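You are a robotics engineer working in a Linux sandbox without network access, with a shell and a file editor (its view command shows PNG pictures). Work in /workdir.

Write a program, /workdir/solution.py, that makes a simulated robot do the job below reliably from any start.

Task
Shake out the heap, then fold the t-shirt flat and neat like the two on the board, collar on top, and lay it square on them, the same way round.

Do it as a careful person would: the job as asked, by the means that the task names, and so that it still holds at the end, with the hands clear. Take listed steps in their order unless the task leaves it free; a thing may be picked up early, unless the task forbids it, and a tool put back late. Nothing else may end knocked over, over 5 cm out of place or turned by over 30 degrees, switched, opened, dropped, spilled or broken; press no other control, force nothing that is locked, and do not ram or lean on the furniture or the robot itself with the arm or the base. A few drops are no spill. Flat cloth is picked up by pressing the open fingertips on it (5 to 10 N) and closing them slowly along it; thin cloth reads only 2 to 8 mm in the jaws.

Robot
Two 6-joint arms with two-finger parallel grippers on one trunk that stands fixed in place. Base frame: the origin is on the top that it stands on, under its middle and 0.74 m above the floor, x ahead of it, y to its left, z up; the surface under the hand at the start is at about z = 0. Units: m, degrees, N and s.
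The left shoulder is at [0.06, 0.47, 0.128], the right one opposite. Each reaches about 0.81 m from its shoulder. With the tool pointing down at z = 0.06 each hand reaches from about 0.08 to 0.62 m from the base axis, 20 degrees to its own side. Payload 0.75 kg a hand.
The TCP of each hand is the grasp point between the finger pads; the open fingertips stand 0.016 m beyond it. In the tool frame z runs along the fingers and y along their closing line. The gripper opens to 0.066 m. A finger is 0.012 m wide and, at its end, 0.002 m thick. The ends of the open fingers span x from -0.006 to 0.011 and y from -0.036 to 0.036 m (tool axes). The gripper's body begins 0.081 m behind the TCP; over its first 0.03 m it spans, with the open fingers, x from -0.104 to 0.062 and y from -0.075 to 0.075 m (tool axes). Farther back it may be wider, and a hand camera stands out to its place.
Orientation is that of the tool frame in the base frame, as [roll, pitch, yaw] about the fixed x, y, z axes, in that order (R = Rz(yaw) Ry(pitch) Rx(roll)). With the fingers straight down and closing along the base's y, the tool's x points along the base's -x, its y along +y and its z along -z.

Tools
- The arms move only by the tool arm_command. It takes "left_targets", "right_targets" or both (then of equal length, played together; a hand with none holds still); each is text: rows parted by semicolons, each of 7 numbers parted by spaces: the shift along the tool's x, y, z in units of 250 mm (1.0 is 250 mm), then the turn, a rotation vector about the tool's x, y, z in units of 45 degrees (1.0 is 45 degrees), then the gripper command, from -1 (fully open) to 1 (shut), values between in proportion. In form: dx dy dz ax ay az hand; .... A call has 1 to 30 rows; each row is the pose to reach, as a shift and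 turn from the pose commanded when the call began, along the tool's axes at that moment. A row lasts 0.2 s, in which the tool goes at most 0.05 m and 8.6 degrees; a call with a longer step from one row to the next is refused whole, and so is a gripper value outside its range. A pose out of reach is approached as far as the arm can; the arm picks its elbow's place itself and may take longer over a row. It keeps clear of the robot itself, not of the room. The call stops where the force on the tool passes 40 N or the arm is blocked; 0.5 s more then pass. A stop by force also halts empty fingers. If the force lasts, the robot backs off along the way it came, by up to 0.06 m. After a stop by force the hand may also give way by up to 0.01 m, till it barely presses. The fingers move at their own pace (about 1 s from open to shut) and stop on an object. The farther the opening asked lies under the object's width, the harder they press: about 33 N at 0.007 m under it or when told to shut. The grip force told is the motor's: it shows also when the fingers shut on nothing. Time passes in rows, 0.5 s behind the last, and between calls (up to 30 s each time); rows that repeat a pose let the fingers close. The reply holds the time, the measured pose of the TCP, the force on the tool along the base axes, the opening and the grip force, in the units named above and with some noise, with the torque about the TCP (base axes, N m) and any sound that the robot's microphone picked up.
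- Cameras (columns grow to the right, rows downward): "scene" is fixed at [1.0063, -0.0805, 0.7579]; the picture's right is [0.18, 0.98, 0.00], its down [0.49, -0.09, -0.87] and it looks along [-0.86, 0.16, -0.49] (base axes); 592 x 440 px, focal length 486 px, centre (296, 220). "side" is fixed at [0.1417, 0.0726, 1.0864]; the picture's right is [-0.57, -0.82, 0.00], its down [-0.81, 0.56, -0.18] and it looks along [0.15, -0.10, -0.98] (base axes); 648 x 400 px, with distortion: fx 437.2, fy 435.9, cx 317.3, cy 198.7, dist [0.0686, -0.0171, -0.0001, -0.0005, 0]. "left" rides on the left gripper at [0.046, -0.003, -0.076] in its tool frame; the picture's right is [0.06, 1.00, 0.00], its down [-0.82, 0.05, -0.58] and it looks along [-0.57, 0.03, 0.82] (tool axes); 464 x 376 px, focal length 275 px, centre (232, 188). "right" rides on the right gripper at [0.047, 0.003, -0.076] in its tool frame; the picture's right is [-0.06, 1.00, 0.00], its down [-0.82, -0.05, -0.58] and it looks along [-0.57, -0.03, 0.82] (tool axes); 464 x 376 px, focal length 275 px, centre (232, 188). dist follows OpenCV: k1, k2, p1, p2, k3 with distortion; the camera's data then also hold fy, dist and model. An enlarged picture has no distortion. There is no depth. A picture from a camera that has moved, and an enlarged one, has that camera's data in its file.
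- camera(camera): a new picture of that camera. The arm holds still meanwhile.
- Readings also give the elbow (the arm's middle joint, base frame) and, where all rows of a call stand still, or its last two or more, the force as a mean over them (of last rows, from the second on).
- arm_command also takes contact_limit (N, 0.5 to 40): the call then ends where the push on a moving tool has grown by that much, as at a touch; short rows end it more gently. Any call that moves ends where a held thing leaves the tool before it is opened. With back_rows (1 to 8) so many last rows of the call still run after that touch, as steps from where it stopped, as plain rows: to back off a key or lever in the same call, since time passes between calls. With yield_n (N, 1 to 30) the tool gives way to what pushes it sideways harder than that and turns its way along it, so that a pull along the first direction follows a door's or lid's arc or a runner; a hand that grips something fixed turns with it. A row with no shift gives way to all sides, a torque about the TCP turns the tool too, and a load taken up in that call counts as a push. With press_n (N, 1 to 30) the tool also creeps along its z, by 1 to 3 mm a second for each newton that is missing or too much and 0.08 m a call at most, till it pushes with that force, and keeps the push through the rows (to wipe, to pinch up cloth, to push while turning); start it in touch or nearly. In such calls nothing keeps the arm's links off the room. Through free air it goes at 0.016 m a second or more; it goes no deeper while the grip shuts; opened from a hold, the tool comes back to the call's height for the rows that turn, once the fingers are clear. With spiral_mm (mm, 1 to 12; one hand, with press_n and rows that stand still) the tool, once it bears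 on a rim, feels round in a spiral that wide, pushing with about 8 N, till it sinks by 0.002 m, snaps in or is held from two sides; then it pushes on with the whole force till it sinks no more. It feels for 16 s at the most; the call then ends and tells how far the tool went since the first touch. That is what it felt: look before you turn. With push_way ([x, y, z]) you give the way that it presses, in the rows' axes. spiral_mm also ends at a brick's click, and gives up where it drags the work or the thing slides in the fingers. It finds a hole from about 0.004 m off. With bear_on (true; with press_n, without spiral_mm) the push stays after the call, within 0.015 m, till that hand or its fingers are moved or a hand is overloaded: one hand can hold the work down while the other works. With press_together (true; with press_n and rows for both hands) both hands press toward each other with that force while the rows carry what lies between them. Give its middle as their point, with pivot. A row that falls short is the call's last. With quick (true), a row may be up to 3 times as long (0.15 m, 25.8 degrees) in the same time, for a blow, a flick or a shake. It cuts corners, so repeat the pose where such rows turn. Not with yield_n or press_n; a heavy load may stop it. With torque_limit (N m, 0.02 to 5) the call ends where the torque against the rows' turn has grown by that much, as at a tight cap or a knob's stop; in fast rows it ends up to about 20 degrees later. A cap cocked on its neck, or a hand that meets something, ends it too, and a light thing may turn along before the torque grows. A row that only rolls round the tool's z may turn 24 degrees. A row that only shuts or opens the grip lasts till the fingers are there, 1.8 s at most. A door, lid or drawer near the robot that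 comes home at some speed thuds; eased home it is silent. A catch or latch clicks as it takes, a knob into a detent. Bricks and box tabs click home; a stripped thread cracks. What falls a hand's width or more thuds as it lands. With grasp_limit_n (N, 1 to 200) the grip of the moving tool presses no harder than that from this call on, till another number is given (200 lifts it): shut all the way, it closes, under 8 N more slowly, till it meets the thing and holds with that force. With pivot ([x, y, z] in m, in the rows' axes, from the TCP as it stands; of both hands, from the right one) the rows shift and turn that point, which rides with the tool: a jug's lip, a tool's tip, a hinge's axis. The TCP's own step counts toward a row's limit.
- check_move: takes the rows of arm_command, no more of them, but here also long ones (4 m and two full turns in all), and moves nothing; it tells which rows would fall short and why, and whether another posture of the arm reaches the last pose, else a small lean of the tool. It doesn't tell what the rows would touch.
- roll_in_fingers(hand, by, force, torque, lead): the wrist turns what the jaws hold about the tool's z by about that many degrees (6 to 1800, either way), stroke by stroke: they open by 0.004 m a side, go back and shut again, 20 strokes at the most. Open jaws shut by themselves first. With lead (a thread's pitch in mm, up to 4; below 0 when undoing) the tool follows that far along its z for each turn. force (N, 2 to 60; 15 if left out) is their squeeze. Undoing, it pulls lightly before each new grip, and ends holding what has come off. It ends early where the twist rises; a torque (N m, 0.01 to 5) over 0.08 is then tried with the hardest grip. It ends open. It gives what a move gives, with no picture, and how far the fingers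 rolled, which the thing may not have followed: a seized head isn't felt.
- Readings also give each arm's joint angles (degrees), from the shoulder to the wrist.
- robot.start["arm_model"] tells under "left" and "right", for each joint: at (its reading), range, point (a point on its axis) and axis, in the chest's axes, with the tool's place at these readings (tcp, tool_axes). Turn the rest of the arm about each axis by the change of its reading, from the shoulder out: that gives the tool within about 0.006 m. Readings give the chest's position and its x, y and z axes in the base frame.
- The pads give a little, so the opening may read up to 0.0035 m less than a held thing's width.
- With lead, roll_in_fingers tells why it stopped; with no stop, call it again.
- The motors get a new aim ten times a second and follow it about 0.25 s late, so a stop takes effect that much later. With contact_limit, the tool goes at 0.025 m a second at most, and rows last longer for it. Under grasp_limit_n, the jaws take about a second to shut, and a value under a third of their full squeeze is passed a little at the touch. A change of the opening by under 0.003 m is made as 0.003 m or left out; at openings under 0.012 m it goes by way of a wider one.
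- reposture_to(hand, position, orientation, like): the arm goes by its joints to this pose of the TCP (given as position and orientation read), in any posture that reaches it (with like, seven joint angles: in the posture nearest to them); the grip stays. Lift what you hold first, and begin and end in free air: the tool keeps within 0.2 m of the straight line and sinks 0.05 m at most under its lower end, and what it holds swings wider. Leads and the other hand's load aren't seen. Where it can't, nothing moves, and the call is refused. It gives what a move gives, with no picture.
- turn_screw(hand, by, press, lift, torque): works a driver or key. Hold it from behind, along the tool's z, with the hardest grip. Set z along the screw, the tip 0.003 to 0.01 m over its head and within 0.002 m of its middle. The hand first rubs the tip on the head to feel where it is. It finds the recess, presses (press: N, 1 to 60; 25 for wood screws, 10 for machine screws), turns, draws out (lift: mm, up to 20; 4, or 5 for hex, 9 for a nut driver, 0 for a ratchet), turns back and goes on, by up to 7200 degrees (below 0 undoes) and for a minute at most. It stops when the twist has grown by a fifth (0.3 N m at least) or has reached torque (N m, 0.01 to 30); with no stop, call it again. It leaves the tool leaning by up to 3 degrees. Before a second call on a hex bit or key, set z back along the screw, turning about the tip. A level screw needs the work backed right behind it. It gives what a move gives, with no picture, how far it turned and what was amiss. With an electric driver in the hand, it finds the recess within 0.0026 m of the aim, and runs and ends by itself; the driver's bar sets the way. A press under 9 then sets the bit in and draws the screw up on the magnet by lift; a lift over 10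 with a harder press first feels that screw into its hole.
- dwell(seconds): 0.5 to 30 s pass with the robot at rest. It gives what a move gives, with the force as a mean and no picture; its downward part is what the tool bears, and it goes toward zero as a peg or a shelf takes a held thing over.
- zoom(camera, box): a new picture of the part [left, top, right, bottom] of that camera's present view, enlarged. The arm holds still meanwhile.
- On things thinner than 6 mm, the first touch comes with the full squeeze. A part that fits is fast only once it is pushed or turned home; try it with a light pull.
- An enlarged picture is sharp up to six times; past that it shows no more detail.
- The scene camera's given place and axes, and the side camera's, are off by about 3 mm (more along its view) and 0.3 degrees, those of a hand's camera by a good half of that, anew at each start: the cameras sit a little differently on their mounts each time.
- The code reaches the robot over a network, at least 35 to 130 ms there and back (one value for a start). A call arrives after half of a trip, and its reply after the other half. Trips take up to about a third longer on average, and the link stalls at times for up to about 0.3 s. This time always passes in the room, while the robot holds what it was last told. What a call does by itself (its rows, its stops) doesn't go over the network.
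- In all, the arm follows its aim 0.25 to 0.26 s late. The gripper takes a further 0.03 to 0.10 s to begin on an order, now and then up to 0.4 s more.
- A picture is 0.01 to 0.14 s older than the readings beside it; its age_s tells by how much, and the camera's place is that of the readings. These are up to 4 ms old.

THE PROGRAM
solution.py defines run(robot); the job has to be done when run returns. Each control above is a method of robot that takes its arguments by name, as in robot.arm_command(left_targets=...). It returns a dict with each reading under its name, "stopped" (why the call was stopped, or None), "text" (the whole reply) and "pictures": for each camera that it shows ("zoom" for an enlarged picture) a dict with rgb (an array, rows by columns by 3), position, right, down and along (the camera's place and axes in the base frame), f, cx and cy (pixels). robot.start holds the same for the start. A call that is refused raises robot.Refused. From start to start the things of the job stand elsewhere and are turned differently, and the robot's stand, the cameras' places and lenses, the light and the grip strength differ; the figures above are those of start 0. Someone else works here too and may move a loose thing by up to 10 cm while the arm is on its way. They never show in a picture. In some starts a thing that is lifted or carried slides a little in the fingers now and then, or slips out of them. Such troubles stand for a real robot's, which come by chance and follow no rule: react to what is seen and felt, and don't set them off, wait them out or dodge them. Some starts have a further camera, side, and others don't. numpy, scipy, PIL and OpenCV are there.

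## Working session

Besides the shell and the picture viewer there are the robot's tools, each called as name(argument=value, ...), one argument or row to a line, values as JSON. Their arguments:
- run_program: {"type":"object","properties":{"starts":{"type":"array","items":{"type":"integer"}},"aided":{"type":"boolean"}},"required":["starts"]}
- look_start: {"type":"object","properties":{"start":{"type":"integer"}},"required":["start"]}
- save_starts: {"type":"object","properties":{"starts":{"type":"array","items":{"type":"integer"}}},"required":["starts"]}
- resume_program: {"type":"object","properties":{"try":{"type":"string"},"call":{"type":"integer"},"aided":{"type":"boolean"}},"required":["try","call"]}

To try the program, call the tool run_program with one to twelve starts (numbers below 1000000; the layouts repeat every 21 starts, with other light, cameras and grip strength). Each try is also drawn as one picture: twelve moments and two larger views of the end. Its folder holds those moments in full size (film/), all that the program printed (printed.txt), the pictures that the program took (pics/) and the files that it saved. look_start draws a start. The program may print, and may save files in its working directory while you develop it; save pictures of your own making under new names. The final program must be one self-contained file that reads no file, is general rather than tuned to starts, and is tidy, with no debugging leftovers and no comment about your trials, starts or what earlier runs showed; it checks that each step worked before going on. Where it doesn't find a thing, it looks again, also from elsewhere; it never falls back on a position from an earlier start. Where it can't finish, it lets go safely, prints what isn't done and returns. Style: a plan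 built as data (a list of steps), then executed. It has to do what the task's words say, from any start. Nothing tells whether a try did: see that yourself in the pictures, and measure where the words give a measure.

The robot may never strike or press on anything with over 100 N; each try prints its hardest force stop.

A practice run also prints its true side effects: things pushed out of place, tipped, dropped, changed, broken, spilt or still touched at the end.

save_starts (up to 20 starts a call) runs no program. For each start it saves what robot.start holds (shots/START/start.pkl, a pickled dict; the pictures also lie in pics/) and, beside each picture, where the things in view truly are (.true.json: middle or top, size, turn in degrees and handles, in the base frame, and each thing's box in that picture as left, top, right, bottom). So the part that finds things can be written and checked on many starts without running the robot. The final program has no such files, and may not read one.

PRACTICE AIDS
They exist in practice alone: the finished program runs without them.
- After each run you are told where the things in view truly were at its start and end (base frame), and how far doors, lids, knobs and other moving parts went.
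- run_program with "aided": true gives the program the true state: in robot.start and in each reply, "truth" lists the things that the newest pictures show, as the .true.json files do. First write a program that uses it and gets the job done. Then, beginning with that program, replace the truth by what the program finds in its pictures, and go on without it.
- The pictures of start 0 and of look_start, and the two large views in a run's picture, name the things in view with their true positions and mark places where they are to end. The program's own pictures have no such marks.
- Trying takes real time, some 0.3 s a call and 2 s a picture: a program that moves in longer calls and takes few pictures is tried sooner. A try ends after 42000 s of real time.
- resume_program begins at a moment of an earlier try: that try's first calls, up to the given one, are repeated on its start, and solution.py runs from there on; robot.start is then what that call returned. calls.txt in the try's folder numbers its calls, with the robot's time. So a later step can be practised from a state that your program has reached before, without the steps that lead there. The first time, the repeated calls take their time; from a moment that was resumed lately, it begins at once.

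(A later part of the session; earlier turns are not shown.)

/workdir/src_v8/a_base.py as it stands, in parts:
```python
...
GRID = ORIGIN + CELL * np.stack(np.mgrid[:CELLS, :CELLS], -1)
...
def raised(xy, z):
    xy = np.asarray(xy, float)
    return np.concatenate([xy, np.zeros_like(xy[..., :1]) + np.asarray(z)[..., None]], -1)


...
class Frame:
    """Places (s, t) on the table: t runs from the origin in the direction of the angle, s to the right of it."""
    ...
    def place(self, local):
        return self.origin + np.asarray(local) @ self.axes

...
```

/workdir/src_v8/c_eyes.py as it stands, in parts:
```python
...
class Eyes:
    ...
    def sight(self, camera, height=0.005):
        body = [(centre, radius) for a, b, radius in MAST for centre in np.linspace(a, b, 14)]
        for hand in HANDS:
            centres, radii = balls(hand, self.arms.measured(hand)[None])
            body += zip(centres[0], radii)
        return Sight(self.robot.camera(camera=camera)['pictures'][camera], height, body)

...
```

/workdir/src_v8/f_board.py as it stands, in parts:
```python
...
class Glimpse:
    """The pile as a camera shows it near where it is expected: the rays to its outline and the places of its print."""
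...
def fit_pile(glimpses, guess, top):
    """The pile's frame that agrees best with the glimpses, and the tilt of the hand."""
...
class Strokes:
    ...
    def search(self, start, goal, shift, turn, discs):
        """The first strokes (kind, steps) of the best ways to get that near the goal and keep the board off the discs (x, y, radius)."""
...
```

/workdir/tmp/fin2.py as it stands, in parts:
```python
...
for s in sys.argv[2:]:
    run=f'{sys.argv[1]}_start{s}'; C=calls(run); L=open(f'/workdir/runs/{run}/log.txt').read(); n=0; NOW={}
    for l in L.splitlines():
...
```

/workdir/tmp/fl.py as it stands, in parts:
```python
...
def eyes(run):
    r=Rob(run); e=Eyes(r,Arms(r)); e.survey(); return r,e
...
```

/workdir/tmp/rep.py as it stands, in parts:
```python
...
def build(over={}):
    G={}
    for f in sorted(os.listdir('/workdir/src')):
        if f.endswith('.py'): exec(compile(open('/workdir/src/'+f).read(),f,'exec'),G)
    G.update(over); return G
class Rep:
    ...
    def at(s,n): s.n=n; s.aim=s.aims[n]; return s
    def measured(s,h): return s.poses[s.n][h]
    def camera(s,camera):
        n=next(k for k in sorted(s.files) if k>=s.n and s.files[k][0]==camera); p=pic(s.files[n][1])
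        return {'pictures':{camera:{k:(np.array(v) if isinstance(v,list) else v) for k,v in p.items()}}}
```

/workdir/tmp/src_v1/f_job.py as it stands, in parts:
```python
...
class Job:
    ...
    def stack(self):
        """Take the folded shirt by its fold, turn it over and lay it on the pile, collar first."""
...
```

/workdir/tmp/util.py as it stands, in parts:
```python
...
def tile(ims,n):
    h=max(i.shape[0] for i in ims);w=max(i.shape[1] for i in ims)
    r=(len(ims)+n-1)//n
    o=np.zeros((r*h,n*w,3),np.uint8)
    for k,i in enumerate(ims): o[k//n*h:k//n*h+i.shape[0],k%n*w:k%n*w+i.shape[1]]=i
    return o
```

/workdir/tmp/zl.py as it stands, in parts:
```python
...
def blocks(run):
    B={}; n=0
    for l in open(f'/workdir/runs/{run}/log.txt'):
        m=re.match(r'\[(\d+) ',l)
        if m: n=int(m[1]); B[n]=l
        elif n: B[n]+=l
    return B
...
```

View /workdir/tmp/o.png

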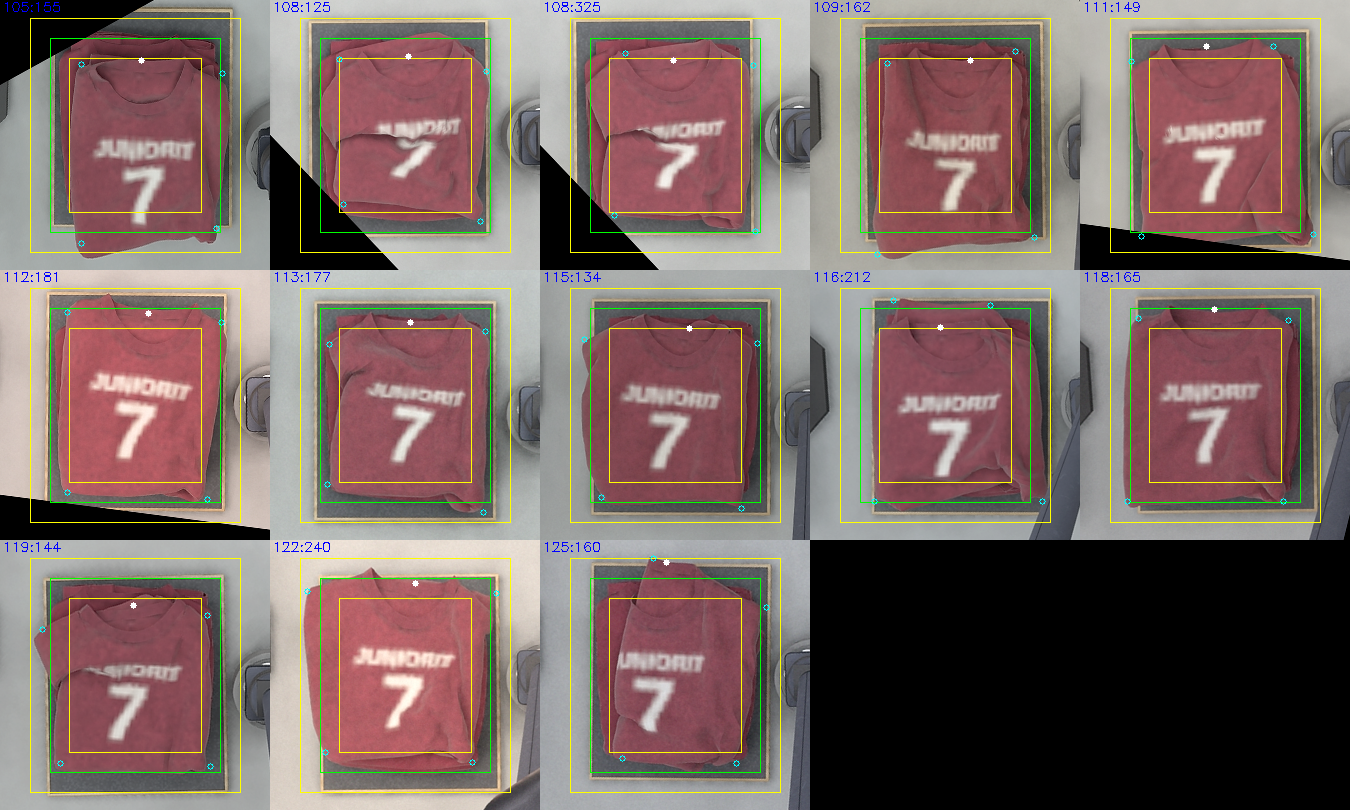

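```bash
cd /workdir/tmp; cat hs.py; python hs.py 026; python hs.py 023 | tail -15; cat zl.py | head -40
```

```text
from zl import *
import glob
f=lambda q:','.join(str(int(x)) for x in q)
for r in sys.argv[1:]:
  for d in sorted(glob.glob(f'/workdir/runs/{r}_start*')):
    run=os.path.basename(d); TR,got,ev,W,T=parse(run); B=blocks(run); last=None; mid=None
    for n,b in B.items():
        if '== fold the shirt across' in b: last='x'
        m=re.search(r'PIECE (\[.*?\]) (\S+) length=(\S+)',b)
        if 'fold_across/pinch' in W.get(n,'') and 'press_n' in b:
            l,r_=got[n]['l'],got[n]['r']; Fm=fr((l[:2]+r_[:2])/2,np.degrees(np.arctan2(*(r_-l)[1::-1]))+90); t=TR[max(k for k in TR if k<n)]
            mid=' '.join(f(Fm(q)) for q in t['own_corners'][:2])+' neck '+f(Fm(t['neck']))
        if m and last=='x':
            F=fr(np.array(eval(m[1])),float(m[2])); t=TR[max(k for k in TR if k<=n)]; a,c=[F(q) for q in t['own_corners'][:2]]; last=None
            print(run[1:].replace('_start','/'),'L',m[3],'hem',f(a),f(c),'at99',int(np.interp(99,[a[0],c[0]],[a[1],c[1]])),'neck',f(F(t['neck'])[:2]),'| before',mid)
26/105 L 0.243 hem -145,195,-65 135,250,11 at99 242 neck -5,233 | before None
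26/108 L 0.246 hem -141,187,-57 123,223,2 at99 219 neck 6,224 | before None
26/108 L 0.242 hem -128,202,-54 170,238,7 at99 229 neck 6,222 | before None
26/109 L 0.235 hem -125,244,-5 180,198,8 at99 210 neck 5,224 | before None
26/111 L 0.259 hem -111,214,-50 163,147,2 at99 162 neck 0,259 | before None
26/112 L 0.252 hem -105,181,-68 151,222,9 at99 213 neck 1,238 | before None
26/113 L 0.248 hem -145,192,-50 162,215,6 at99 210 neck 2,238 | before None
26/115 L 0.240 hem -125,178,-73 114,199,2 at99 197 neck 26,225 | before None
26/116 L 0.253 hem -140,177,-31 99,211,1 at99 211 neck -11,219 | before None
26/118 L 0.251 hem -125,194,-47 156,183,1 at99 185 neck 4,252 | before None
26/119 L 0.240 hem -184,194,-32 124,244,2 at99 239 neck 7,223 | before None
26/122 L 0.243 hem -113,187,-74 111,190,1 at99 189 neck 2,229 | before None
26/125 L 0.240 hem -104,154,-63 106,201,2 at99 199 neck -24,249 | before None
23/100 L 0.241 hem -116,169,-88 142,234,13 at99 223 neck -1,226 | before None
23/100 L 0.245 hem -100,196,-60 158,231,11 at99 222 neck -13,212 | before None
23/101 L 0.242 hem -112,189,-63 104,207,1 at99 206 neck -2,222 | before None
23/102 L 0.240 hem -97,225,-19 188,201,2 at99 208 neck 26,246 | before None
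23/103 L 0.247 hem -111,213,-33 144,199,2 at99 201 neck -17,245 | before None
23/85 L 0.264 hem -126,189,-51 149,157,1 at99 162 neck 5,255 | before None
23/86 L 0.243 hem -162,189,-36 114,213,1 at99 211 neck 9,235 | before None
23/89 L 0.249 hem -103,174,-82 147,233,2 at99 221 neck 11,241 | before None
23/93 L 0.241 hem -125,233,-12 131,171,1 at99 178 neck -27,242 | before None
23/94 L 0.246 hem -114,228,-52 152,232,2 at99 231 neck 14,222 | before None
23/96 L 0.251 hem -121,193,-55 144,205,2 at99 202 neck 15,254 | before None
23/97 L 0.247 hem -127,216,-33 128,205,2 at99 206 neck 1,214 | before None
23/99 L 0.247 hem -175,159,8 143,232,6 at99 221 neck 0,244 | before None
from seq import *
def blocks(run):
    B={}; n=0
    for l in open(f'/workdir/runs/{run}/log.txt'):
        m=re.match(r'\[(\d+) ',l)
        if m: n=int(m[1]); B[n]=l
        elif n: B[n]+=l
    return B
def fr(o,a): a=np.radians(a); T=np.array([np.cos(a),np.sin(a)]); S=np.array([T[1],-T[0]]); return lambda q:np.round([(np.array(q[:2])-o)@S,(np.array(q[:2])-o)@T,*q[2:]],3)*1000
if __name__=='__main__':
  for a in sys.argv[1:]:
    run=a.replace('/','_start'); TR,got,ev,W,T=parse(run); B=blocks(run); F=None
    for n,b in B.items():
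        m=re.search(r'PIECE (\[.*?\]) (\S+) length=(\S+)',b)
        if m: F=fr(np.array(eval(m[1])),float(m[2])); L=m[3]
        if ('lay_on_pile/pinch' in W[n] or 'fold_sides/pinch' in W[n]) and 'press_n' in b and F:
            t0=TR[max(k for k in TR if k<n)]; op=re.findall(r'op=(\S+) gf=(\S+)',b); print(a,n,'L',L,'op',op,'l',F(got[n]['l']),'r',F(got[n]['r']),'hems',*[F(q) for q in t0['own_corners'][:2]]); F=None
            k=next((k for k in B if k>n and k<n+4 and ' zoom ' in B[k][:60]),None)
            if k:
                l,r=got[k]['l'],got[k]['r']; G=fr(l[:2],np.degrees(np.arctan2(*(r-l)[1::-1]))); t=TR[k]
                print('      hang op',re.findall(r'op=(\S+)',B[k-1]),'r',G(r-(0,0,l[2])),'hems',*[G(np.array(q)-(0,0,l[2])) for q in t['own_corners']],'neck',G(np.array(t['neck'])-(0,0,l[2])))
```

```bash
cd /workdir; cat src/c_eyes.py
```

```text
def project(picture, points):
    offset = points - np.asarray(picture['position'])
    depth = np.maximum(offset @ picture['along'], 1e-3)
    x, y = offset @ picture['right'] / depth, offset @ picture['down'] / depth
    if picture.get('dist') is not None:
        k1, k2, p1, p2, k3 = picture['dist']
        r = np.minimum(x * x + y * y, 1.5)
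        scale = 1 + k1 * r + k2 * r ** 2 + k3 * r ** 3
        x, y = x * scale + 2 * p1 * x * y + p2 * (r + 2 * x * x), y * scale + p1 * (r + 2 * y * y) + 2 * p2 * x * y
    return picture['f'] * x + picture['cx'], picture.get('fy', picture['f']) * y + picture['cy']


class Sight:
    """A picture laid out on the map at some height, with its light and tint measured against the table's."""

    def __init__(self, picture, height, robot_balls):
        self.eye, self.height = np.asarray(picture['position']), height
        rows, columns = picture['rgb'].shape[:2]
        screen = np.zeros((rows, columns), np.uint8)
        for centre, radius in robot_balls:
            depth = (centre - self.eye) @ picture['along']
            if depth > 0.02:
                cv2.circle(screen, [int(w) for w in project(picture, centre)], int(picture['f'] * (radius + 0.03) / depth), 1, -1)
        u, v = (np.clip(w - 0.5, -1, 4000).astype(np.float32) for w in project(picture, raised(GRID, height)))
        self.seen = (u > 1) & (u < columns - 2) & (v > 1) & (v < rows - 2)
        image = cv2.remap(picture['rgb'].astype(np.float32), u, v, cv2.INTER_LINEAR, borderMode=cv2.BORDER_REPLICATE)
        image = cv2.GaussianBlur(image, (0, 0), 0.8) + 4
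        near = image[self.seen & (distance(GRID, 0) < 0.4)]
        white = np.median(near[near.min(1) >= np.percentile(near.min(1), 60)], 0) if len(near) else np.full(3, 150)
        shade = np.log(image / white)
        self.light = shade.mean(2)
        self.tint = shade - self.light[..., None]
        self.strength = np.linalg.norm(self.tint, axis=2)
        dull = (self.light < -0.45) & (self.strength < 0.35)
        self.clear = self.seen & ~grown(dull & (cv2.remap(screen, u, v, cv2.INTER_NEAREST) > 0), 0.006)

    def coloured(self, tint):
        share = self.tint @ tint / (tint @ tint)
        off = np.linalg.norm(self.tint - share[..., None] * tint, axis=2)
        return self.seen & (share > 0.38) & (off < 0.45 * share * np.linalg.norm(tint)) & (self.light > -2.2)

    def behind(self, pile, margin):
        """The part of the map that the pile hides, with a margin round it."""
        rays = np.vstack([raised(corners(pile, FOLDED + 2 * margin), z) for z in (0.01, PILE_TOP + 2 * THICKNESS)]) - self.eye
        places = self.eye[:2] + rays[:, :2] * ((self.height - self.eye[2]) / rays[:, 2:])
        return painted(cv2.convexHull(places.astype(np.float32))[:, 0])

    def bare_table(self):
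        """The smooth grey surface round the robot's foot."""
        plain = self.seen & (self.strength < 0.075) & (abs(self.light + 0.08) < 0.4)
        for field, blur, limit in ((self.light, 0.9, 0.011), (self.tint[..., 0] - self.tint[..., 2], 2.0, 0.006)):
            plain &= np.hypot(*np.gradient(cv2.GaussianBlur(field, (0, 0), blur))) < limit
        labels, _ = ndimage.label(depth_in(~grown(~grown(plain, 0.003), 0.003)) > 0.014)
        return grown(np.isin(labels, labels[distance(GRID, 0) < 0.22]) & (labels > 0), 0.021)


def closed(mask, by):
    """The mask with its narrow gaps and small holes filled."""
    labels, _ = ndimage.label(depth_in(grown(mask, by)) <= by)
    return mask | (labels == 0) | (np.bincount(labels.ravel()) * CELL ** 2 < 0.006)[labels]


def blobs(mask, least):
    labels, count = ndimage.label(mask)
    return [labels == i for i in 1 + np.flatnonzero(np.bincount(labels.ravel())[1:] * CELL ** 2 > least)]


def outline(mask):
    contours, _ = cv2.findContours(mask.astype(np.uint8), cv2.RETR_EXTERNAL, cv2.CHAIN_APPROX_NONE)
    return ORIGIN + CELL * max(contours, key=len)[:, 0, ::-1]


class View:
    """The shirt as it lies: where there is cloth, where its print shows, and where there is surely none."""

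    def __init__(self, cloth, marks, known, room, height):
        self.cloth, self.marks, self.bare, self.room, self.height = cloth, marks, known & (room > 0) & ~cloth, room, height
        self.middle, self.depth = GRID[cloth].mean(0), depth_in(cloth)


def fused(sights, masks, gap=0):
    """The first camera has its say wherever it has a clear view; the next fills in. Hidden strips are bridged."""
    mask, known = np.zeros((2, CELLS, CELLS), bool)
    for sight, own in zip(sights, masks):
        mask |= own & ~known
        known |= sight.clear
    return closed(mask | (closed(mask, 0.06) & ~known), gap) if gap else mask


class Eyes:
    """Keeps the map of the table and finds the shirt on it."""

    def __init__(self, robot, arms):
        self.robot, self.arms, self.pile = robot, arms, None
        self.cameras = [name for name in ('side', 'scene') if name in robot.start['pictures']]

    def sight(self, camera, height=0.005):
        body = [(centre, radius) for a, b, radius in MAST for centre in np.linspace(a, b, 14)]
        for hand in HANDS:
            centres, radii = balls(hand, self.arms.measured(hand)[None])
            body += zip(centres[0], radii)
        return Sight(self.robot.camera(camera=camera)['pictures'][camera], height, body)

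    def survey(self, extra=()):
        """Learn the free table, the cloth's tint and which cloth is the heap."""
        sights = [self.sight(camera) for camera in (*extra, *self.cameras)]
        table = largest(fused(sights, [sight.bare_table() for sight in sights], 0.012) | (distance(GRID, 0) < 0.1))
        require(area(table) > 0.1, 'the table is not seen')
        self.top = hull(table)
        inner = depth_in(self.top) > 0.03
        vivid = np.vstack([sight.tint[inner & sight.seen & (sight.light > -1.6) & (sight.strength > 0.4)] for sight in sights])
        require(len(vivid) * CELL ** 2 > 0.003, 'no cloth is seen')
        self.tint = np.median(vivid, 0)
        cloth = fused(sights, [sight.coloured(self.tint) for sight in sights])
        things = [blob for blob in blobs(closed(cloth, 0.008), 0.004) if area(blob & inner) > 0.004]
        require(things, 'no heap is seen')
        heap = min(things, key=lambda blob: distance(GRID[blob].mean(0), SHOULDER['right'][:2]))
        self.elsewhere = grown(np.any([np.zeros_like(heap), *blobs(cloth & ~heap, 0.001)], 0), 0.015)
        table = closed(table | (grown(heap, 0.05) & self.top), 0.012) & (distance(GRID, 0) > MAST[0][2])
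        self.room, self.sweep = depth_in(table), depth_in(table | ~inner)
        self.arms.room = [(self.sweep, CLUTTER)]

    def note_pile(self, pile):
        self.pile = pile
        free = (self.arms.room[0][0] > 0) | (distance(GRID, pile.origin) < 0.27)
        self.arms.room = [(depth_in(free), CLUTTER), (depth_in(~painted(corners(pile, FOLDED))), PILE_TOP - 0.01)]

    def has_moved(self, view):
        """Whether the table now shows where the view has cloth."""
        try:
            return area(self.look(view.height).bare & (view.depth > 0.012)) > 0.0015
        except Trouble:
            return False

    def look(self, height=0.005, extra=()):
        sights = [self.sight(camera, height) for camera in (*extra, *self.cameras)]
        for sight in sights if self.pile else ():
            sight.seen &= ~sight.behind(self.pile, 0.012)
            sight.clear &= sight.seen
        known = np.any([sight.clear for sight in sights], 0)
        cloth = fused(sights, [sight.coloured(self.tint) & ~self.elsewhere for sight in sights], 0.008)
        cloth = largest(cloth, cloth & self.top)
        require(area(cloth) > 0.004, 'the shirt is not seen')
        white = fused(sights, [sight.clear & (sight.light > -0.45) & (sight.strength < 0.2) for sight in sights])
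        return View(cloth, white & (depth_in(cloth & (self.room > 0.012)) > 0.008), known, self.room, height)
```

```bash
cd /workdir/tmp; cat pc.py; python pc.py 026 105 108 109 111 112 113 115 116 118 119 122 125
```

```text
"""pc.py RUN lanes: each doubled piece just before the Z pinch, in its frame"""
from zl import *
from res import inframe
px=int(os.environ.get('PX',280)); ims=[]
for a in sys.argv[2:]:
    run=f'{sys.argv[1]}_start{a}'; TR,got,ev,W,T=parse(run); B=blocks(run); C=calls(run)
    for J in [n for n,b in B.items() if 'JUDGE' in b]:
        p=max(n for n,b in B.items() if n<J and 'PIECE' in b); m=re.search(r'PIECE (\[.*?\]) (\S+)',B[p]); o,ang=np.array(eval(m[1])),float(m[2]); t=np.array([np.cos(np.radians(ang)),np.sin(np.radians(ang))])
        im,to,_=inframe([c for c in C if c[0]<=p and c[1]=='scene'][-1][4],o+.12*t,ang,.008,px,.56)
        z=[c for c in C if c[0]==p and c[1]=='zside']
        if z: i2=inframe(z[0][4],o+.12*t,ang,.008,px,.56)[0]; k=i2.max(2)>0; im[k]=i2[k]
        tr=TR[max(n for n in TR if n<=p)]
        for q,col in zip(tr['own_corners'],[(0,255,255)]*2+[(255,255,0)]*2): cv2.circle(im,to(q),3,col,1)
        n=next(n for n,b in B.items() if n>p and 'press_n' in b)
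        for h in 'lr': cv2.circle(im,to(got[n][h]),2,(0,255,0),-1)
        op=re.findall(r'op=(\S+)',B[n+1]); im=im[px//5:-px//5].copy()
        cv2.putText(im,f'{a} '+' '.join(f'{float(x)*1000:.1f}' for x in op),(2,11),0,.45,(0,0,255),1); ims.append(im)
cv2.imwrite('o.png',tile(ims,int(os.environ.get('N',5)))[...,::-1])
```

View /workdir/tmp/o.png

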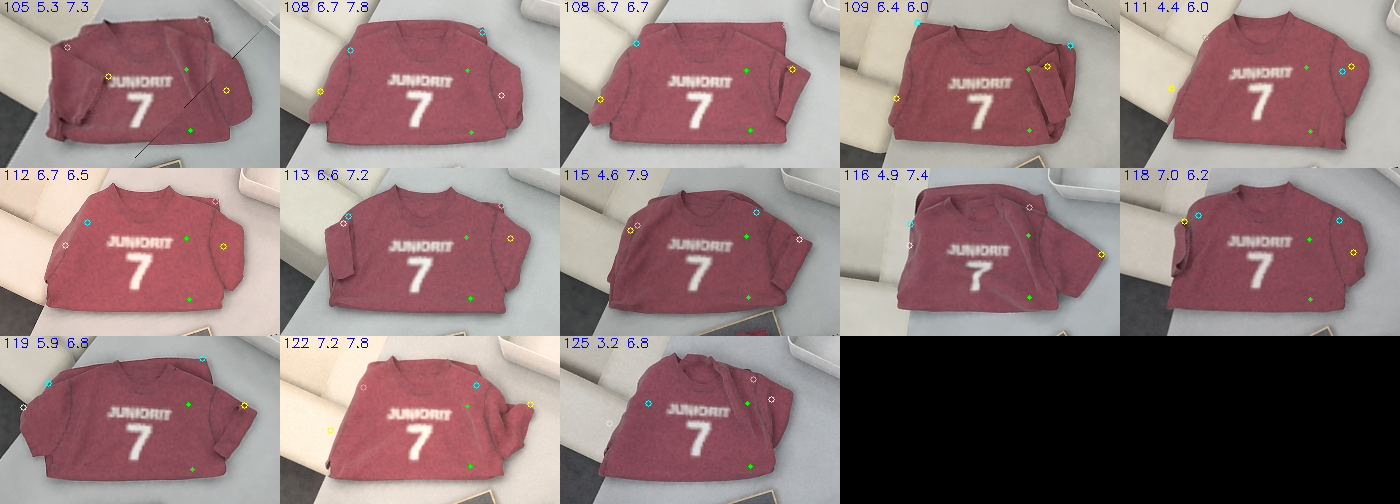

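```bash
cd /workdir/tmp; cat zs.py; python zs.py 026/105 026/109 026/119 026/112
```

```text
"""zs.py RUN/lane[:k] ... : Z-lay sequence, one row per lay"""
from zl import *
from res import inframe
px=int(os.environ.get('PX',220)); rows=[]
def fit(im):
    h,w=im.shape[:2]; k=px/max(h,w); im=cv2.resize(im,(int(w*k),int(h*k)),interpolation=cv2.INTER_AREA); o=np.zeros((px,px,3),'u1'); o[:im.shape[0],:im.shape[1]]=im; return o
for a in sys.argv[1:]:
    a,*k=a.split(':'); run=a.replace('/','_start'); TR,got,ev,W,T=parse(run); B=blocks(run); C=calls(run)
    J=[n for n,b in B.items() if 'JUDGE' in b][int(k[0]) if k else 0]
    p=max(n for n,b in B.items() if n<J and 'PIECE' in b); m=re.search(r'PIECE (\[.*?\]) (\S+)',B[p]); o,ang=np.array(eval(m[1])),float(m[2])
    Z=[c for c in C if p<=c[0]<J and c[1][0]=='z']; t=np.array([np.cos(np.radians(ang)),np.sin(np.radians(ang))])
    im,to,_=inframe(Z[0][4],o+.12*t,ang,.008,px,.52); tr=TR[max(n for n in TR if n<=p)]
    for q in tr['own_corners'][:2]: cv2.circle(im,to(q),3,(0,255,255),1)
    cv2.putText(im,a,(2,11),0,.45,(0,0,255),1); ims=[im]
    ims+=[fit((255*(pic(c[4])['rgb']/255.)**.7).astype('u1')) for c in Z[1:5]]
    ims.append(fit(pic([c for c in C if c[0]==J][0][4])['rgb'][50:350,90:390]))
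    rows+=ims+[ims[0]*0]*(6-len(ims))
cv2.imwrite('o.png',tile(rows,6)[...,::-1])
```

View /workdir/tmp/o.png

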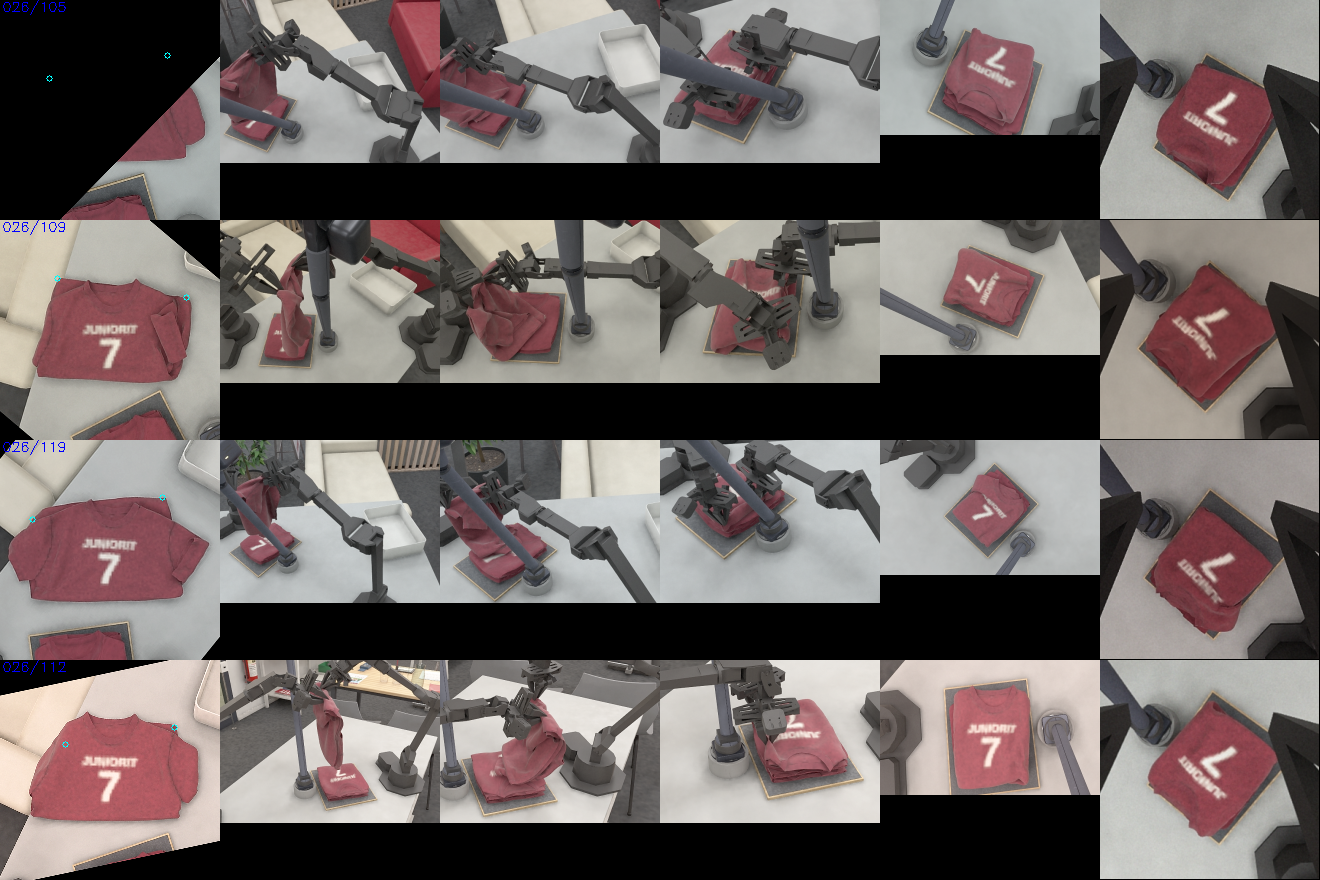

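```bash
cd /workdir/tmp; cat jd.py; cat rep.py | head -50; grep -h JUDGE ../runs/026_start*/log.txt | wc -l; grep JUDGE ../runs/026_start*/log.txt | sed 's/.*start//'
```

```text
from rep import *
G=build(); globals().update({k:G[k] for k in G if k[0]!='_' and k not in ('np','cv2','project')})
ims=[]
for a in sys.argv[1:]:
    r,s,n=a.split(':'); n=int(n); run=f'{r}_start{s}'; R=Rep(G,run); R.at(n)
    pile=None
    for l in open(f'/workdir/runs/{run}/log.txt'):
        m=re.search(r'PILE n=(\d+) (\[.*?\]) (\S+)',l)
        if m and int(m[1])<=n: pile=Frame(eval(m[2]),float(m[3]))
    R.eyes.pile=pile; B=Board.__new__(Board); B.eyes=R.eyes; B.top=PILE_TOP+THICKNESS
    gl=[]
    def gf(there,e,m): gl.append(Glimpse(R.eyes.sight('left',B.top-.005),R.eyes.tint,e,m,R.measured('left')[:3])); return gl[-1]
    B.glimpse_from=gf
    try: o=B.judge(); t=f'{o[0]/PRINT_AREA:.2f} {(o[1]*1000).round()} {o[2]:.0f} size {(o[3]*1000).round()} crease {o[4]:.3f}'
    except Trouble as e: t=str(e)
    print(a,t); im=R.camera('left')['pictures']['left']['rgb'][...,::-1].copy(); im=cv2.resize(im,None,fx=.7,fy=.7); cv2.putText(im,a,(4,14),0,.5,(0,255,255),1); ims.append(im)
while len(ims)%4: ims.append(ims[0]*0)
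cv2.imwrite('o.png',np.vstack([np.hstack(ims[i:i+4]) for i in range(0,len(ims),4)]))
"""offline replay of saved pictures through src/: Rep(run).at(n) then use .eyes"""
from v import *
cv2.setNumThreads(1)
def build(over={}):
    G={}
    for f in sorted(os.listdir('/workdir/src')):
        if f.endswith('.py'): exec(compile(open('/workdir/src/'+f).read(),f,'exec'),G)
    G.update(over); return G
class Rep:
    def __init__(s,G,run,survey=True):
        s.G,s.run=G,run; s.poses={}; s.aims={}; s.truth={}; cur={h:G['PARK'][h].copy() for h in G['HANDS']}; aim=dict(cur); n=0; s.where={}
        for l in open(f'/workdir/runs/{run}/log.txt'):
            m=re.match(r'\[(\d+) t=([\d.]+) .*?\] (\S+) (\S*)',l)
            if m: n=int(m[1]); s.poses[n]=cur=dict(cur); s.aims[n]=aim=dict(aim); s.where[n]=m[4]
            if 'TRUTH' in l: s.truth[n]=json.loads(l.split('TRUTH')[1])
            m=re.match(r'\s+([lr]) aim=(\[.*?\]) (\[.*?\]) got=(\[.*?\]) (\[.*?\])',l)
            if m: h='left' if m[1]=='l' else 'right'; cur[h]=np.array(eval(m[4])+eval(m[5])+[0]); aim[h]=np.array(eval(m[2])+eval(m[3])+[0])
        if os.path.exists(f'/workdir/runs/{run}/my002_side.png'): s.files={c[0]:(c[1],c[4]) for c in calls(run)}
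        else:
            import rv; s.files={c[0]:(c[1],c[4]) for c in rv.calls(run)}
        s.start={'pictures':{'side':0,'scene':0}}; s.room=[]; s.eyes=G['Eyes'](s,s)
        if survey: s.at(min(s.files)); s.eyes.survey()
    def at(s,n): s.n=n; s.aim=s.aims[n]; return s
    def measured(s,h): return s.poses[s.n][h]
    def camera(s,camera):
        n=next(k for k in sorted(s.files) if k>=s.n and s.files[k][0]==camera); p=pic(s.files[n][1])
        return {'pictures':{camera:{k:(np.array(v) if isinstance(v,list) else v) for k,v in p.items()}}}
13
105/log.txt:  JUDGE n=155 shown=1.00 off=[-0.0, -0.006] turn=5.0 size=[0.229, 0.246] crease=0.017
108/log.txt:  JUDGE n=125 shown=0.92 off=[0.011, 0.002] turn=-6.5 size=[0.228, 0.244] crease=0.056
108/log.txt:  JUDGE n=325 shown=0.89 off=[0.01, -0.002] turn=-5.0 size=[0.215, 0.247] crease=0.041
109/log.txt:  JUDGE n=162 shown=0.95 off=[0.016, 0.002] turn=-1.5 size=[0.221, 0.254] crease=0.029
111/log.txt:  JUDGE n=149 shown=1.04 off=[-0.01, 0.002] turn=5.0 size=[0.228, 0.258] crease=0.026
112/log.txt:  JUDGE n=181 shown=1.05 off=[0.0, 0.01] turn=-0.5 size=[0.221, 0.245] crease=0.019
113/log.txt:  JUDGE n=177 shown=0.87 off=[0.006, -0.009] turn=-4.0 size=[0.219, 0.265] crease=0.018
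115/log.txt:  JUDGE n=134 shown=1.02 off=[0.002, 0.003] turn=-2.5 size=[0.227, 0.245] crease=0.017
116/log.txt:  JUDGE n=212 shown=1.03 off=[-0.007, -0.014] turn=0.5 size=[0.229, 0.255] crease=0.031
118/log.txt:  JUDGE n=165 shown=1.05 off=[0.003, 0.004] turn=3.0 size=[0.227, 0.258] crease=0.021
119/log.txt:  JUDGE n=144 shown=0.94 off=[-0.008, -0.002] turn=-2.5 size=[0.239, 0.249] crease=0.019
122/log.txt:  JUDGE n=240 shown=0.97 off=[0.006, 0.017] turn=-2.5 size=[0.228, 0.248] crease=0.028
125/log.txt:  JUDGE n=160 shown=0.95 off=[-0.019, 0.014] turn=2.0 size=[0.217, 0.265] crease=0.038
```

```bash
cd /workdir/tmp; cat > sh.py <<'EOF'
"""sh.py RUN lanes: lookout light in the print's frame, contrast raised"""
from rep import *
from zl import blocks
G=build(); globals().update({k:G[k] for k in G if k[0]!='_' and k not in ('np','cv2','project')})
ims=[]; px=270
for s in sys.argv[2:]:
    run=f'{sys.argv[1]}_start{s}'; R=Rep(G,run)
    for n in [n for n,b in blocks(run).items() if 'JUDGE' in b]:
        R.at(n)
        for l in open(f'/workdir/runs/{run}/log.txt'):
            m=re.search(r'PILE n=(\d+) (\[.*?\]) (\S+)',l)
            if m and int(m[1])<=n: pile=Frame(eval(m[2]),float(m[3]))
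        P=R.camera('left')['pictures']['left']; gl=Glimpse(R.eyes.sight('left',.07),R.eyes.tint,pile,.11,R.measured('left')[:3])
        f,_=fit_pile([gl],pile,.075); c=GRID[gl.cloth].mean(0); F=Frame(c,f.angle)
        a=np.linspace(-.18,.18,px); q=raised(F.place(np.stack(np.meshgrid(a,-a),-1)),.07); u,v=G['project'](P,q)
        im=cv2.remap(P['rgb'].astype('f4'),(u-.5).astype('f4'),(v-.5).astype('f4'),cv2.INTER_CUBIC); L=np.log(cv2.GaussianBlur(im[...,0],(0,0),1).clip(1)+4)
        L=(128+330*(L-np.median(L[90:180,80:190]))).clip(0,255).astype('u1'); im=np.dstack([L]*3); cv2.putText(im,f'{s}:{n}',(2,12),0,.45,(0,0,255),1); ims.append(im)
cv2.imwrite('o.png',tile(ims,5))
EOF
python sh.py 026 105 108 109 111 112 113 115 116 118 119 122 125
```

```text
(no output)
```

View /workdir/tmp/o.png

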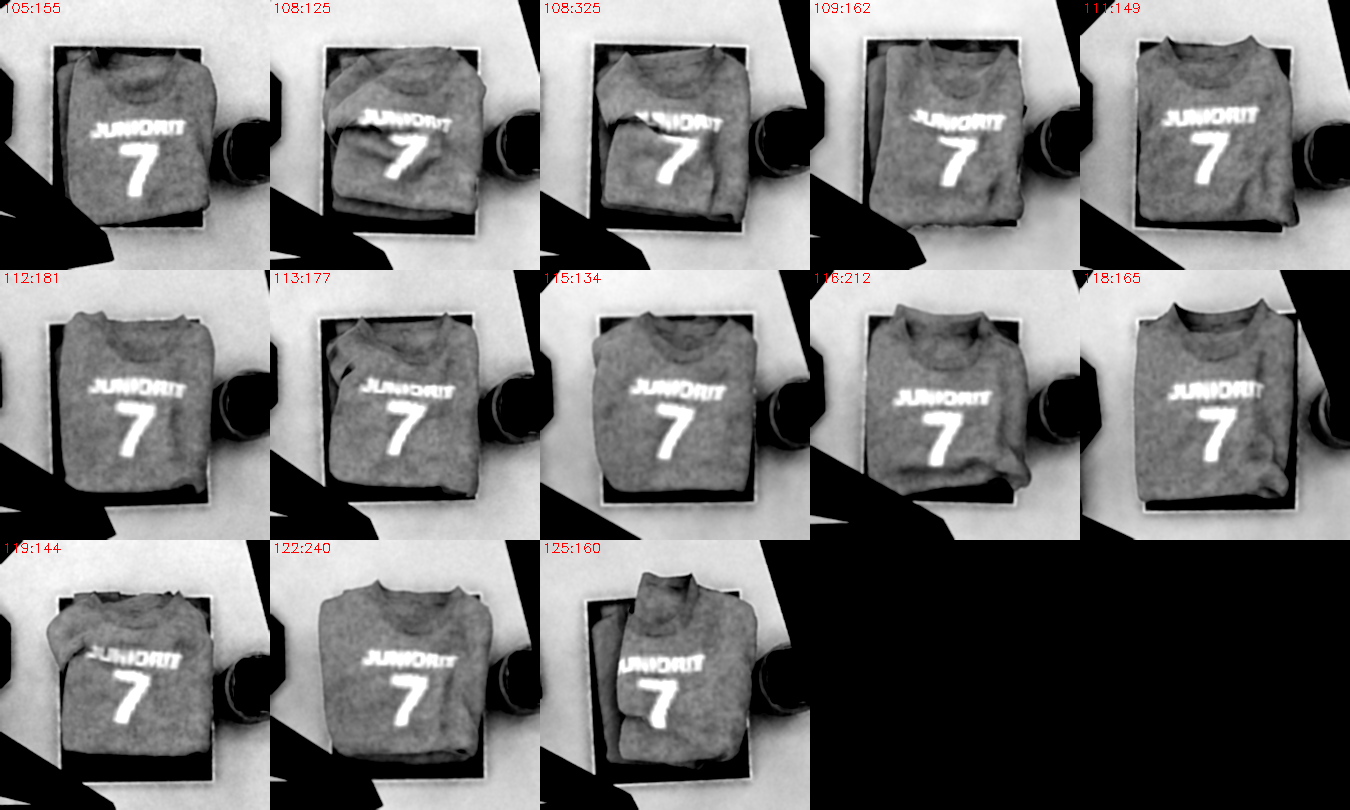

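```bash
cd /workdir/tmp; grep -h "NOW" ../runs/026_start112/log.txt | tail -4 | cut -c1-900; cat fin2.py | head -30; python fin2.py 026 105 108 109 111 112 113 115 116 118 119 122 125
```

```text
  NOW {'name': 'folded junior t-shirt', 'centre': [-0.297, 0.232, 0.04], 'size': [0.215, 0.244, 0.021], 'yaw': -55.0, 'tilt': 0, 'foot_top_z': [0.03, 0.05]}
  NOW {'name': 'folded junior t-shirt', 'centre': [-0.301, 0.233, 0.019], 'size': [0.215, 0.244, 0.021], 'yaw': -56.0, 'tilt': 0, 'foot_top_z': [0.009, 0.03]}
  NOW {'name': 'shirt board', 'centre': [-0.296, 0.233, 0.005], 'size': [0.24, 0.29, 0.009], 'yaw': -55.0, 'tilt': 0, 'foot_top_z': [0.0, 0.009]}
  NOW {'name': 'shirt tub', 'centre': [0.371, -0.277, 0.045], 'size': [0.31, 0.235, 0.09], 'yaw': 50.0, 'tilt': 0, 'foot_top_z': [0.0, 0.09]}
"""fin2.py RUN lanes: for each judged lay (and the end) the hand-camera portrait in the true pile frame + numbers"""
from res import *
ims=[]; px=int(os.environ.get('PX',230)); N=int(os.environ.get('N',6)); WH=os.environ.get('WH','judge')
for s in sys.argv[2:]:
    run=f'{sys.argv[1]}_start{s}'; C=calls(run); L=open(f'/workdir/runs/{run}/log.txt').read(); n=0; NOW={}
    for l in L.splitlines():
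        m=re.match(r'\[(\d+) ',l)
        if m: n=int(m[1])
        if l.startswith('  NOW'): NOW.setdefault(n,[]).append(eval(l[6:]))
    J={int(m[1]):m[2] for m in re.finditer(r'JUDGE n=(\d+) (.*)',L)}
    if not NOW: continue
    ks=[(min(k for k in NOW if k>j),j) for j in J] if WH=='judge' else [(max(NOW),max(J))]
    for k,j in ks:
        T=NOW[k]; f=sorted([t for t in T if 'folded' in t['name']],key=lambda t:-t['centre'][2]); sh=[t for t in T if 'own_corners' in t]
        if not f or not sh: print(s,k,'no truth'); continue
        o=np.array(f[0]['centre'][:2]); ang=f[0]['yaw']+90; sh=sh[0]
        c=[c for c in C if c[1]=='left' and c[0]<=(j if WH=='judge' else k)][-1]
        im,to,(S,Tt)=inframe(c[4],o,ang,.065,px*3//4,) if 0 else (cv2.resize(pic(c[4])['rgb'][50:350,90:390] if WH=='judge' else pic(c[4])['rgb'][:300,82:382],(px,px)),None,(np.array([np.sin(np.radians(ang)),-np.cos(np.radians(ang))]),np.array([np.cos(np.radians(ang)),np.sin(np.radians(ang))])))
        loc=lambda q:(round((np.array(q[:2])-o)@S*1000),round((np.array(q[:2])-o)@Tt*1000))
        cs=sorted([loc(q) for q in sh['corners']],key=lambda c:(c[1]<0,c[0]))
        print(s,j,*cs,'neck',loc(sh['neck']),'top',sh['top_z'],'hem',*[loc(q)+(round(q[2]*1000),) for q in sh['own_corners'][:2]],'|',J[j].replace('0.','.') if WH=='judge' else '')
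        im=im.copy(); cv2.putText(im,f"{s}:{j}",(2,11),0,.45,(0,0,255),1); ims.append(im)
cv2.imwrite('o.png',tile(ims,N)[...,::-1])
105 155 (-68, 89) (110, 78) (-68, -136) (102, -118) neck (7, 95) top 0.089 hem (69, 64, 52) (78, 78, 52) | shown=1.00 off=[-.0, -.006] turn=5.0 size=[.229, .246] crease=.017
108 125 (-84, 96) (103, 81) (-78, -87) (94, -108) neck (4, 100) top 0.109 hem (-1, 81, 52) (67, 73, 55) | shown=.92 off=[.011, .002] turn=-6.5 size=[.228, .244] crease=.056
108 325 (-63, 103) (98, 88) (-77, -101) (100, -120) neck (-3, 94) top 0.104 hem (-18, 85, 52) (29, 94, 52) | shown=.89 off=[.01, -.002] turn=-5.0 size=[.215, .247] crease=.041
109 162 (-73, 91) (88, 106) (-86, -150) (113, -128) neck (32, 94) top 0.095 hem (50, -26, 55) (-21, -120, 49) | shown=.95 off=[.016, .002] turn=-1.5 size=[.221, .254] crease=.029
111 149 (-106, 93) (73, 112) (-93, -128) (123, -125) neck (-12, 112) top 0.086 hem (-26, 70, 52) (20, 16, 64) | shown=1.04 off=[-.01, .002] turn=5.0 size=[.228, .258] crease=.026
112 181 (-85, 117) (108, 104) (-86, -109) (91, -118) neck (17, 116) top 0.084 hem (40, 86, 52) (54, 100, 52) | shown=1.05 off=[.0, .01] turn=-.5 size=[.221, .245] crease=.019
113 177 (-96, 77) (101, 93) (-99, -99) (99, -135) neck (7, 105) top 0.096 hem (-13, 78, 52) (21, 74, 52) | shown=.87 off=[.006, -.009] turn=-4.0 size=[.219, .265] crease=.018
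115 134 (-114, 83) (103, 78) (-93, -116) (83, -130) neck (17, 97) top 0.084 hem (-41, 87, 52) (58, 58, 54) | shown=1.02 off=[.002, .003] turn=-2.5 size=[.227, .245] crease=.017
116 212 (-65, 133) (56, 126) (-89, -120) (122, -121) neck (-7, 99) top 0.089 hem (3, 55, 52) (69, 77, 56) | shown=1.03 off=[-.007, -.014] turn=.5 size=[.229, .255] crease=.031
118 165 (-97, 110) (92, 108) (-111, -121) (86, -120) neck (-1, 121) top 0.085 hem (-12, 70, 52) (22, 66, 54) | shown=1.05 off=[.003, .004] turn=3.0 size=[.227, .258] crease=.021
119 144 (-117, 58) (91, 75) (-95, -111) (95, -114) neck (-2, 88) top 0.094 hem (-28, 79, 52) (24, 64, 62) | shown=.94 off=[-.008, -.002] turn=-2.5 size=[.239, .249] crease=.019
122 240 (-123, 106) (114, 103) (-101, -97) (84, -110) neck (12, 116) top 0.086 hem (-9, 105, 52) (92, 76, 56) | shown=.97 off=[.006, .017] turn=-2.5 size=[.228, .248] crease=.028
125 160 (-27, 147) (115, 86) (-66, -104) (77, -111) neck (-11, 143) top 0.099 hem (116, 48, 60) (97, 81, 57) | shown=.95 off=[-.019, .014] turn=2.0 size=[.217, .265] crease=.038
```

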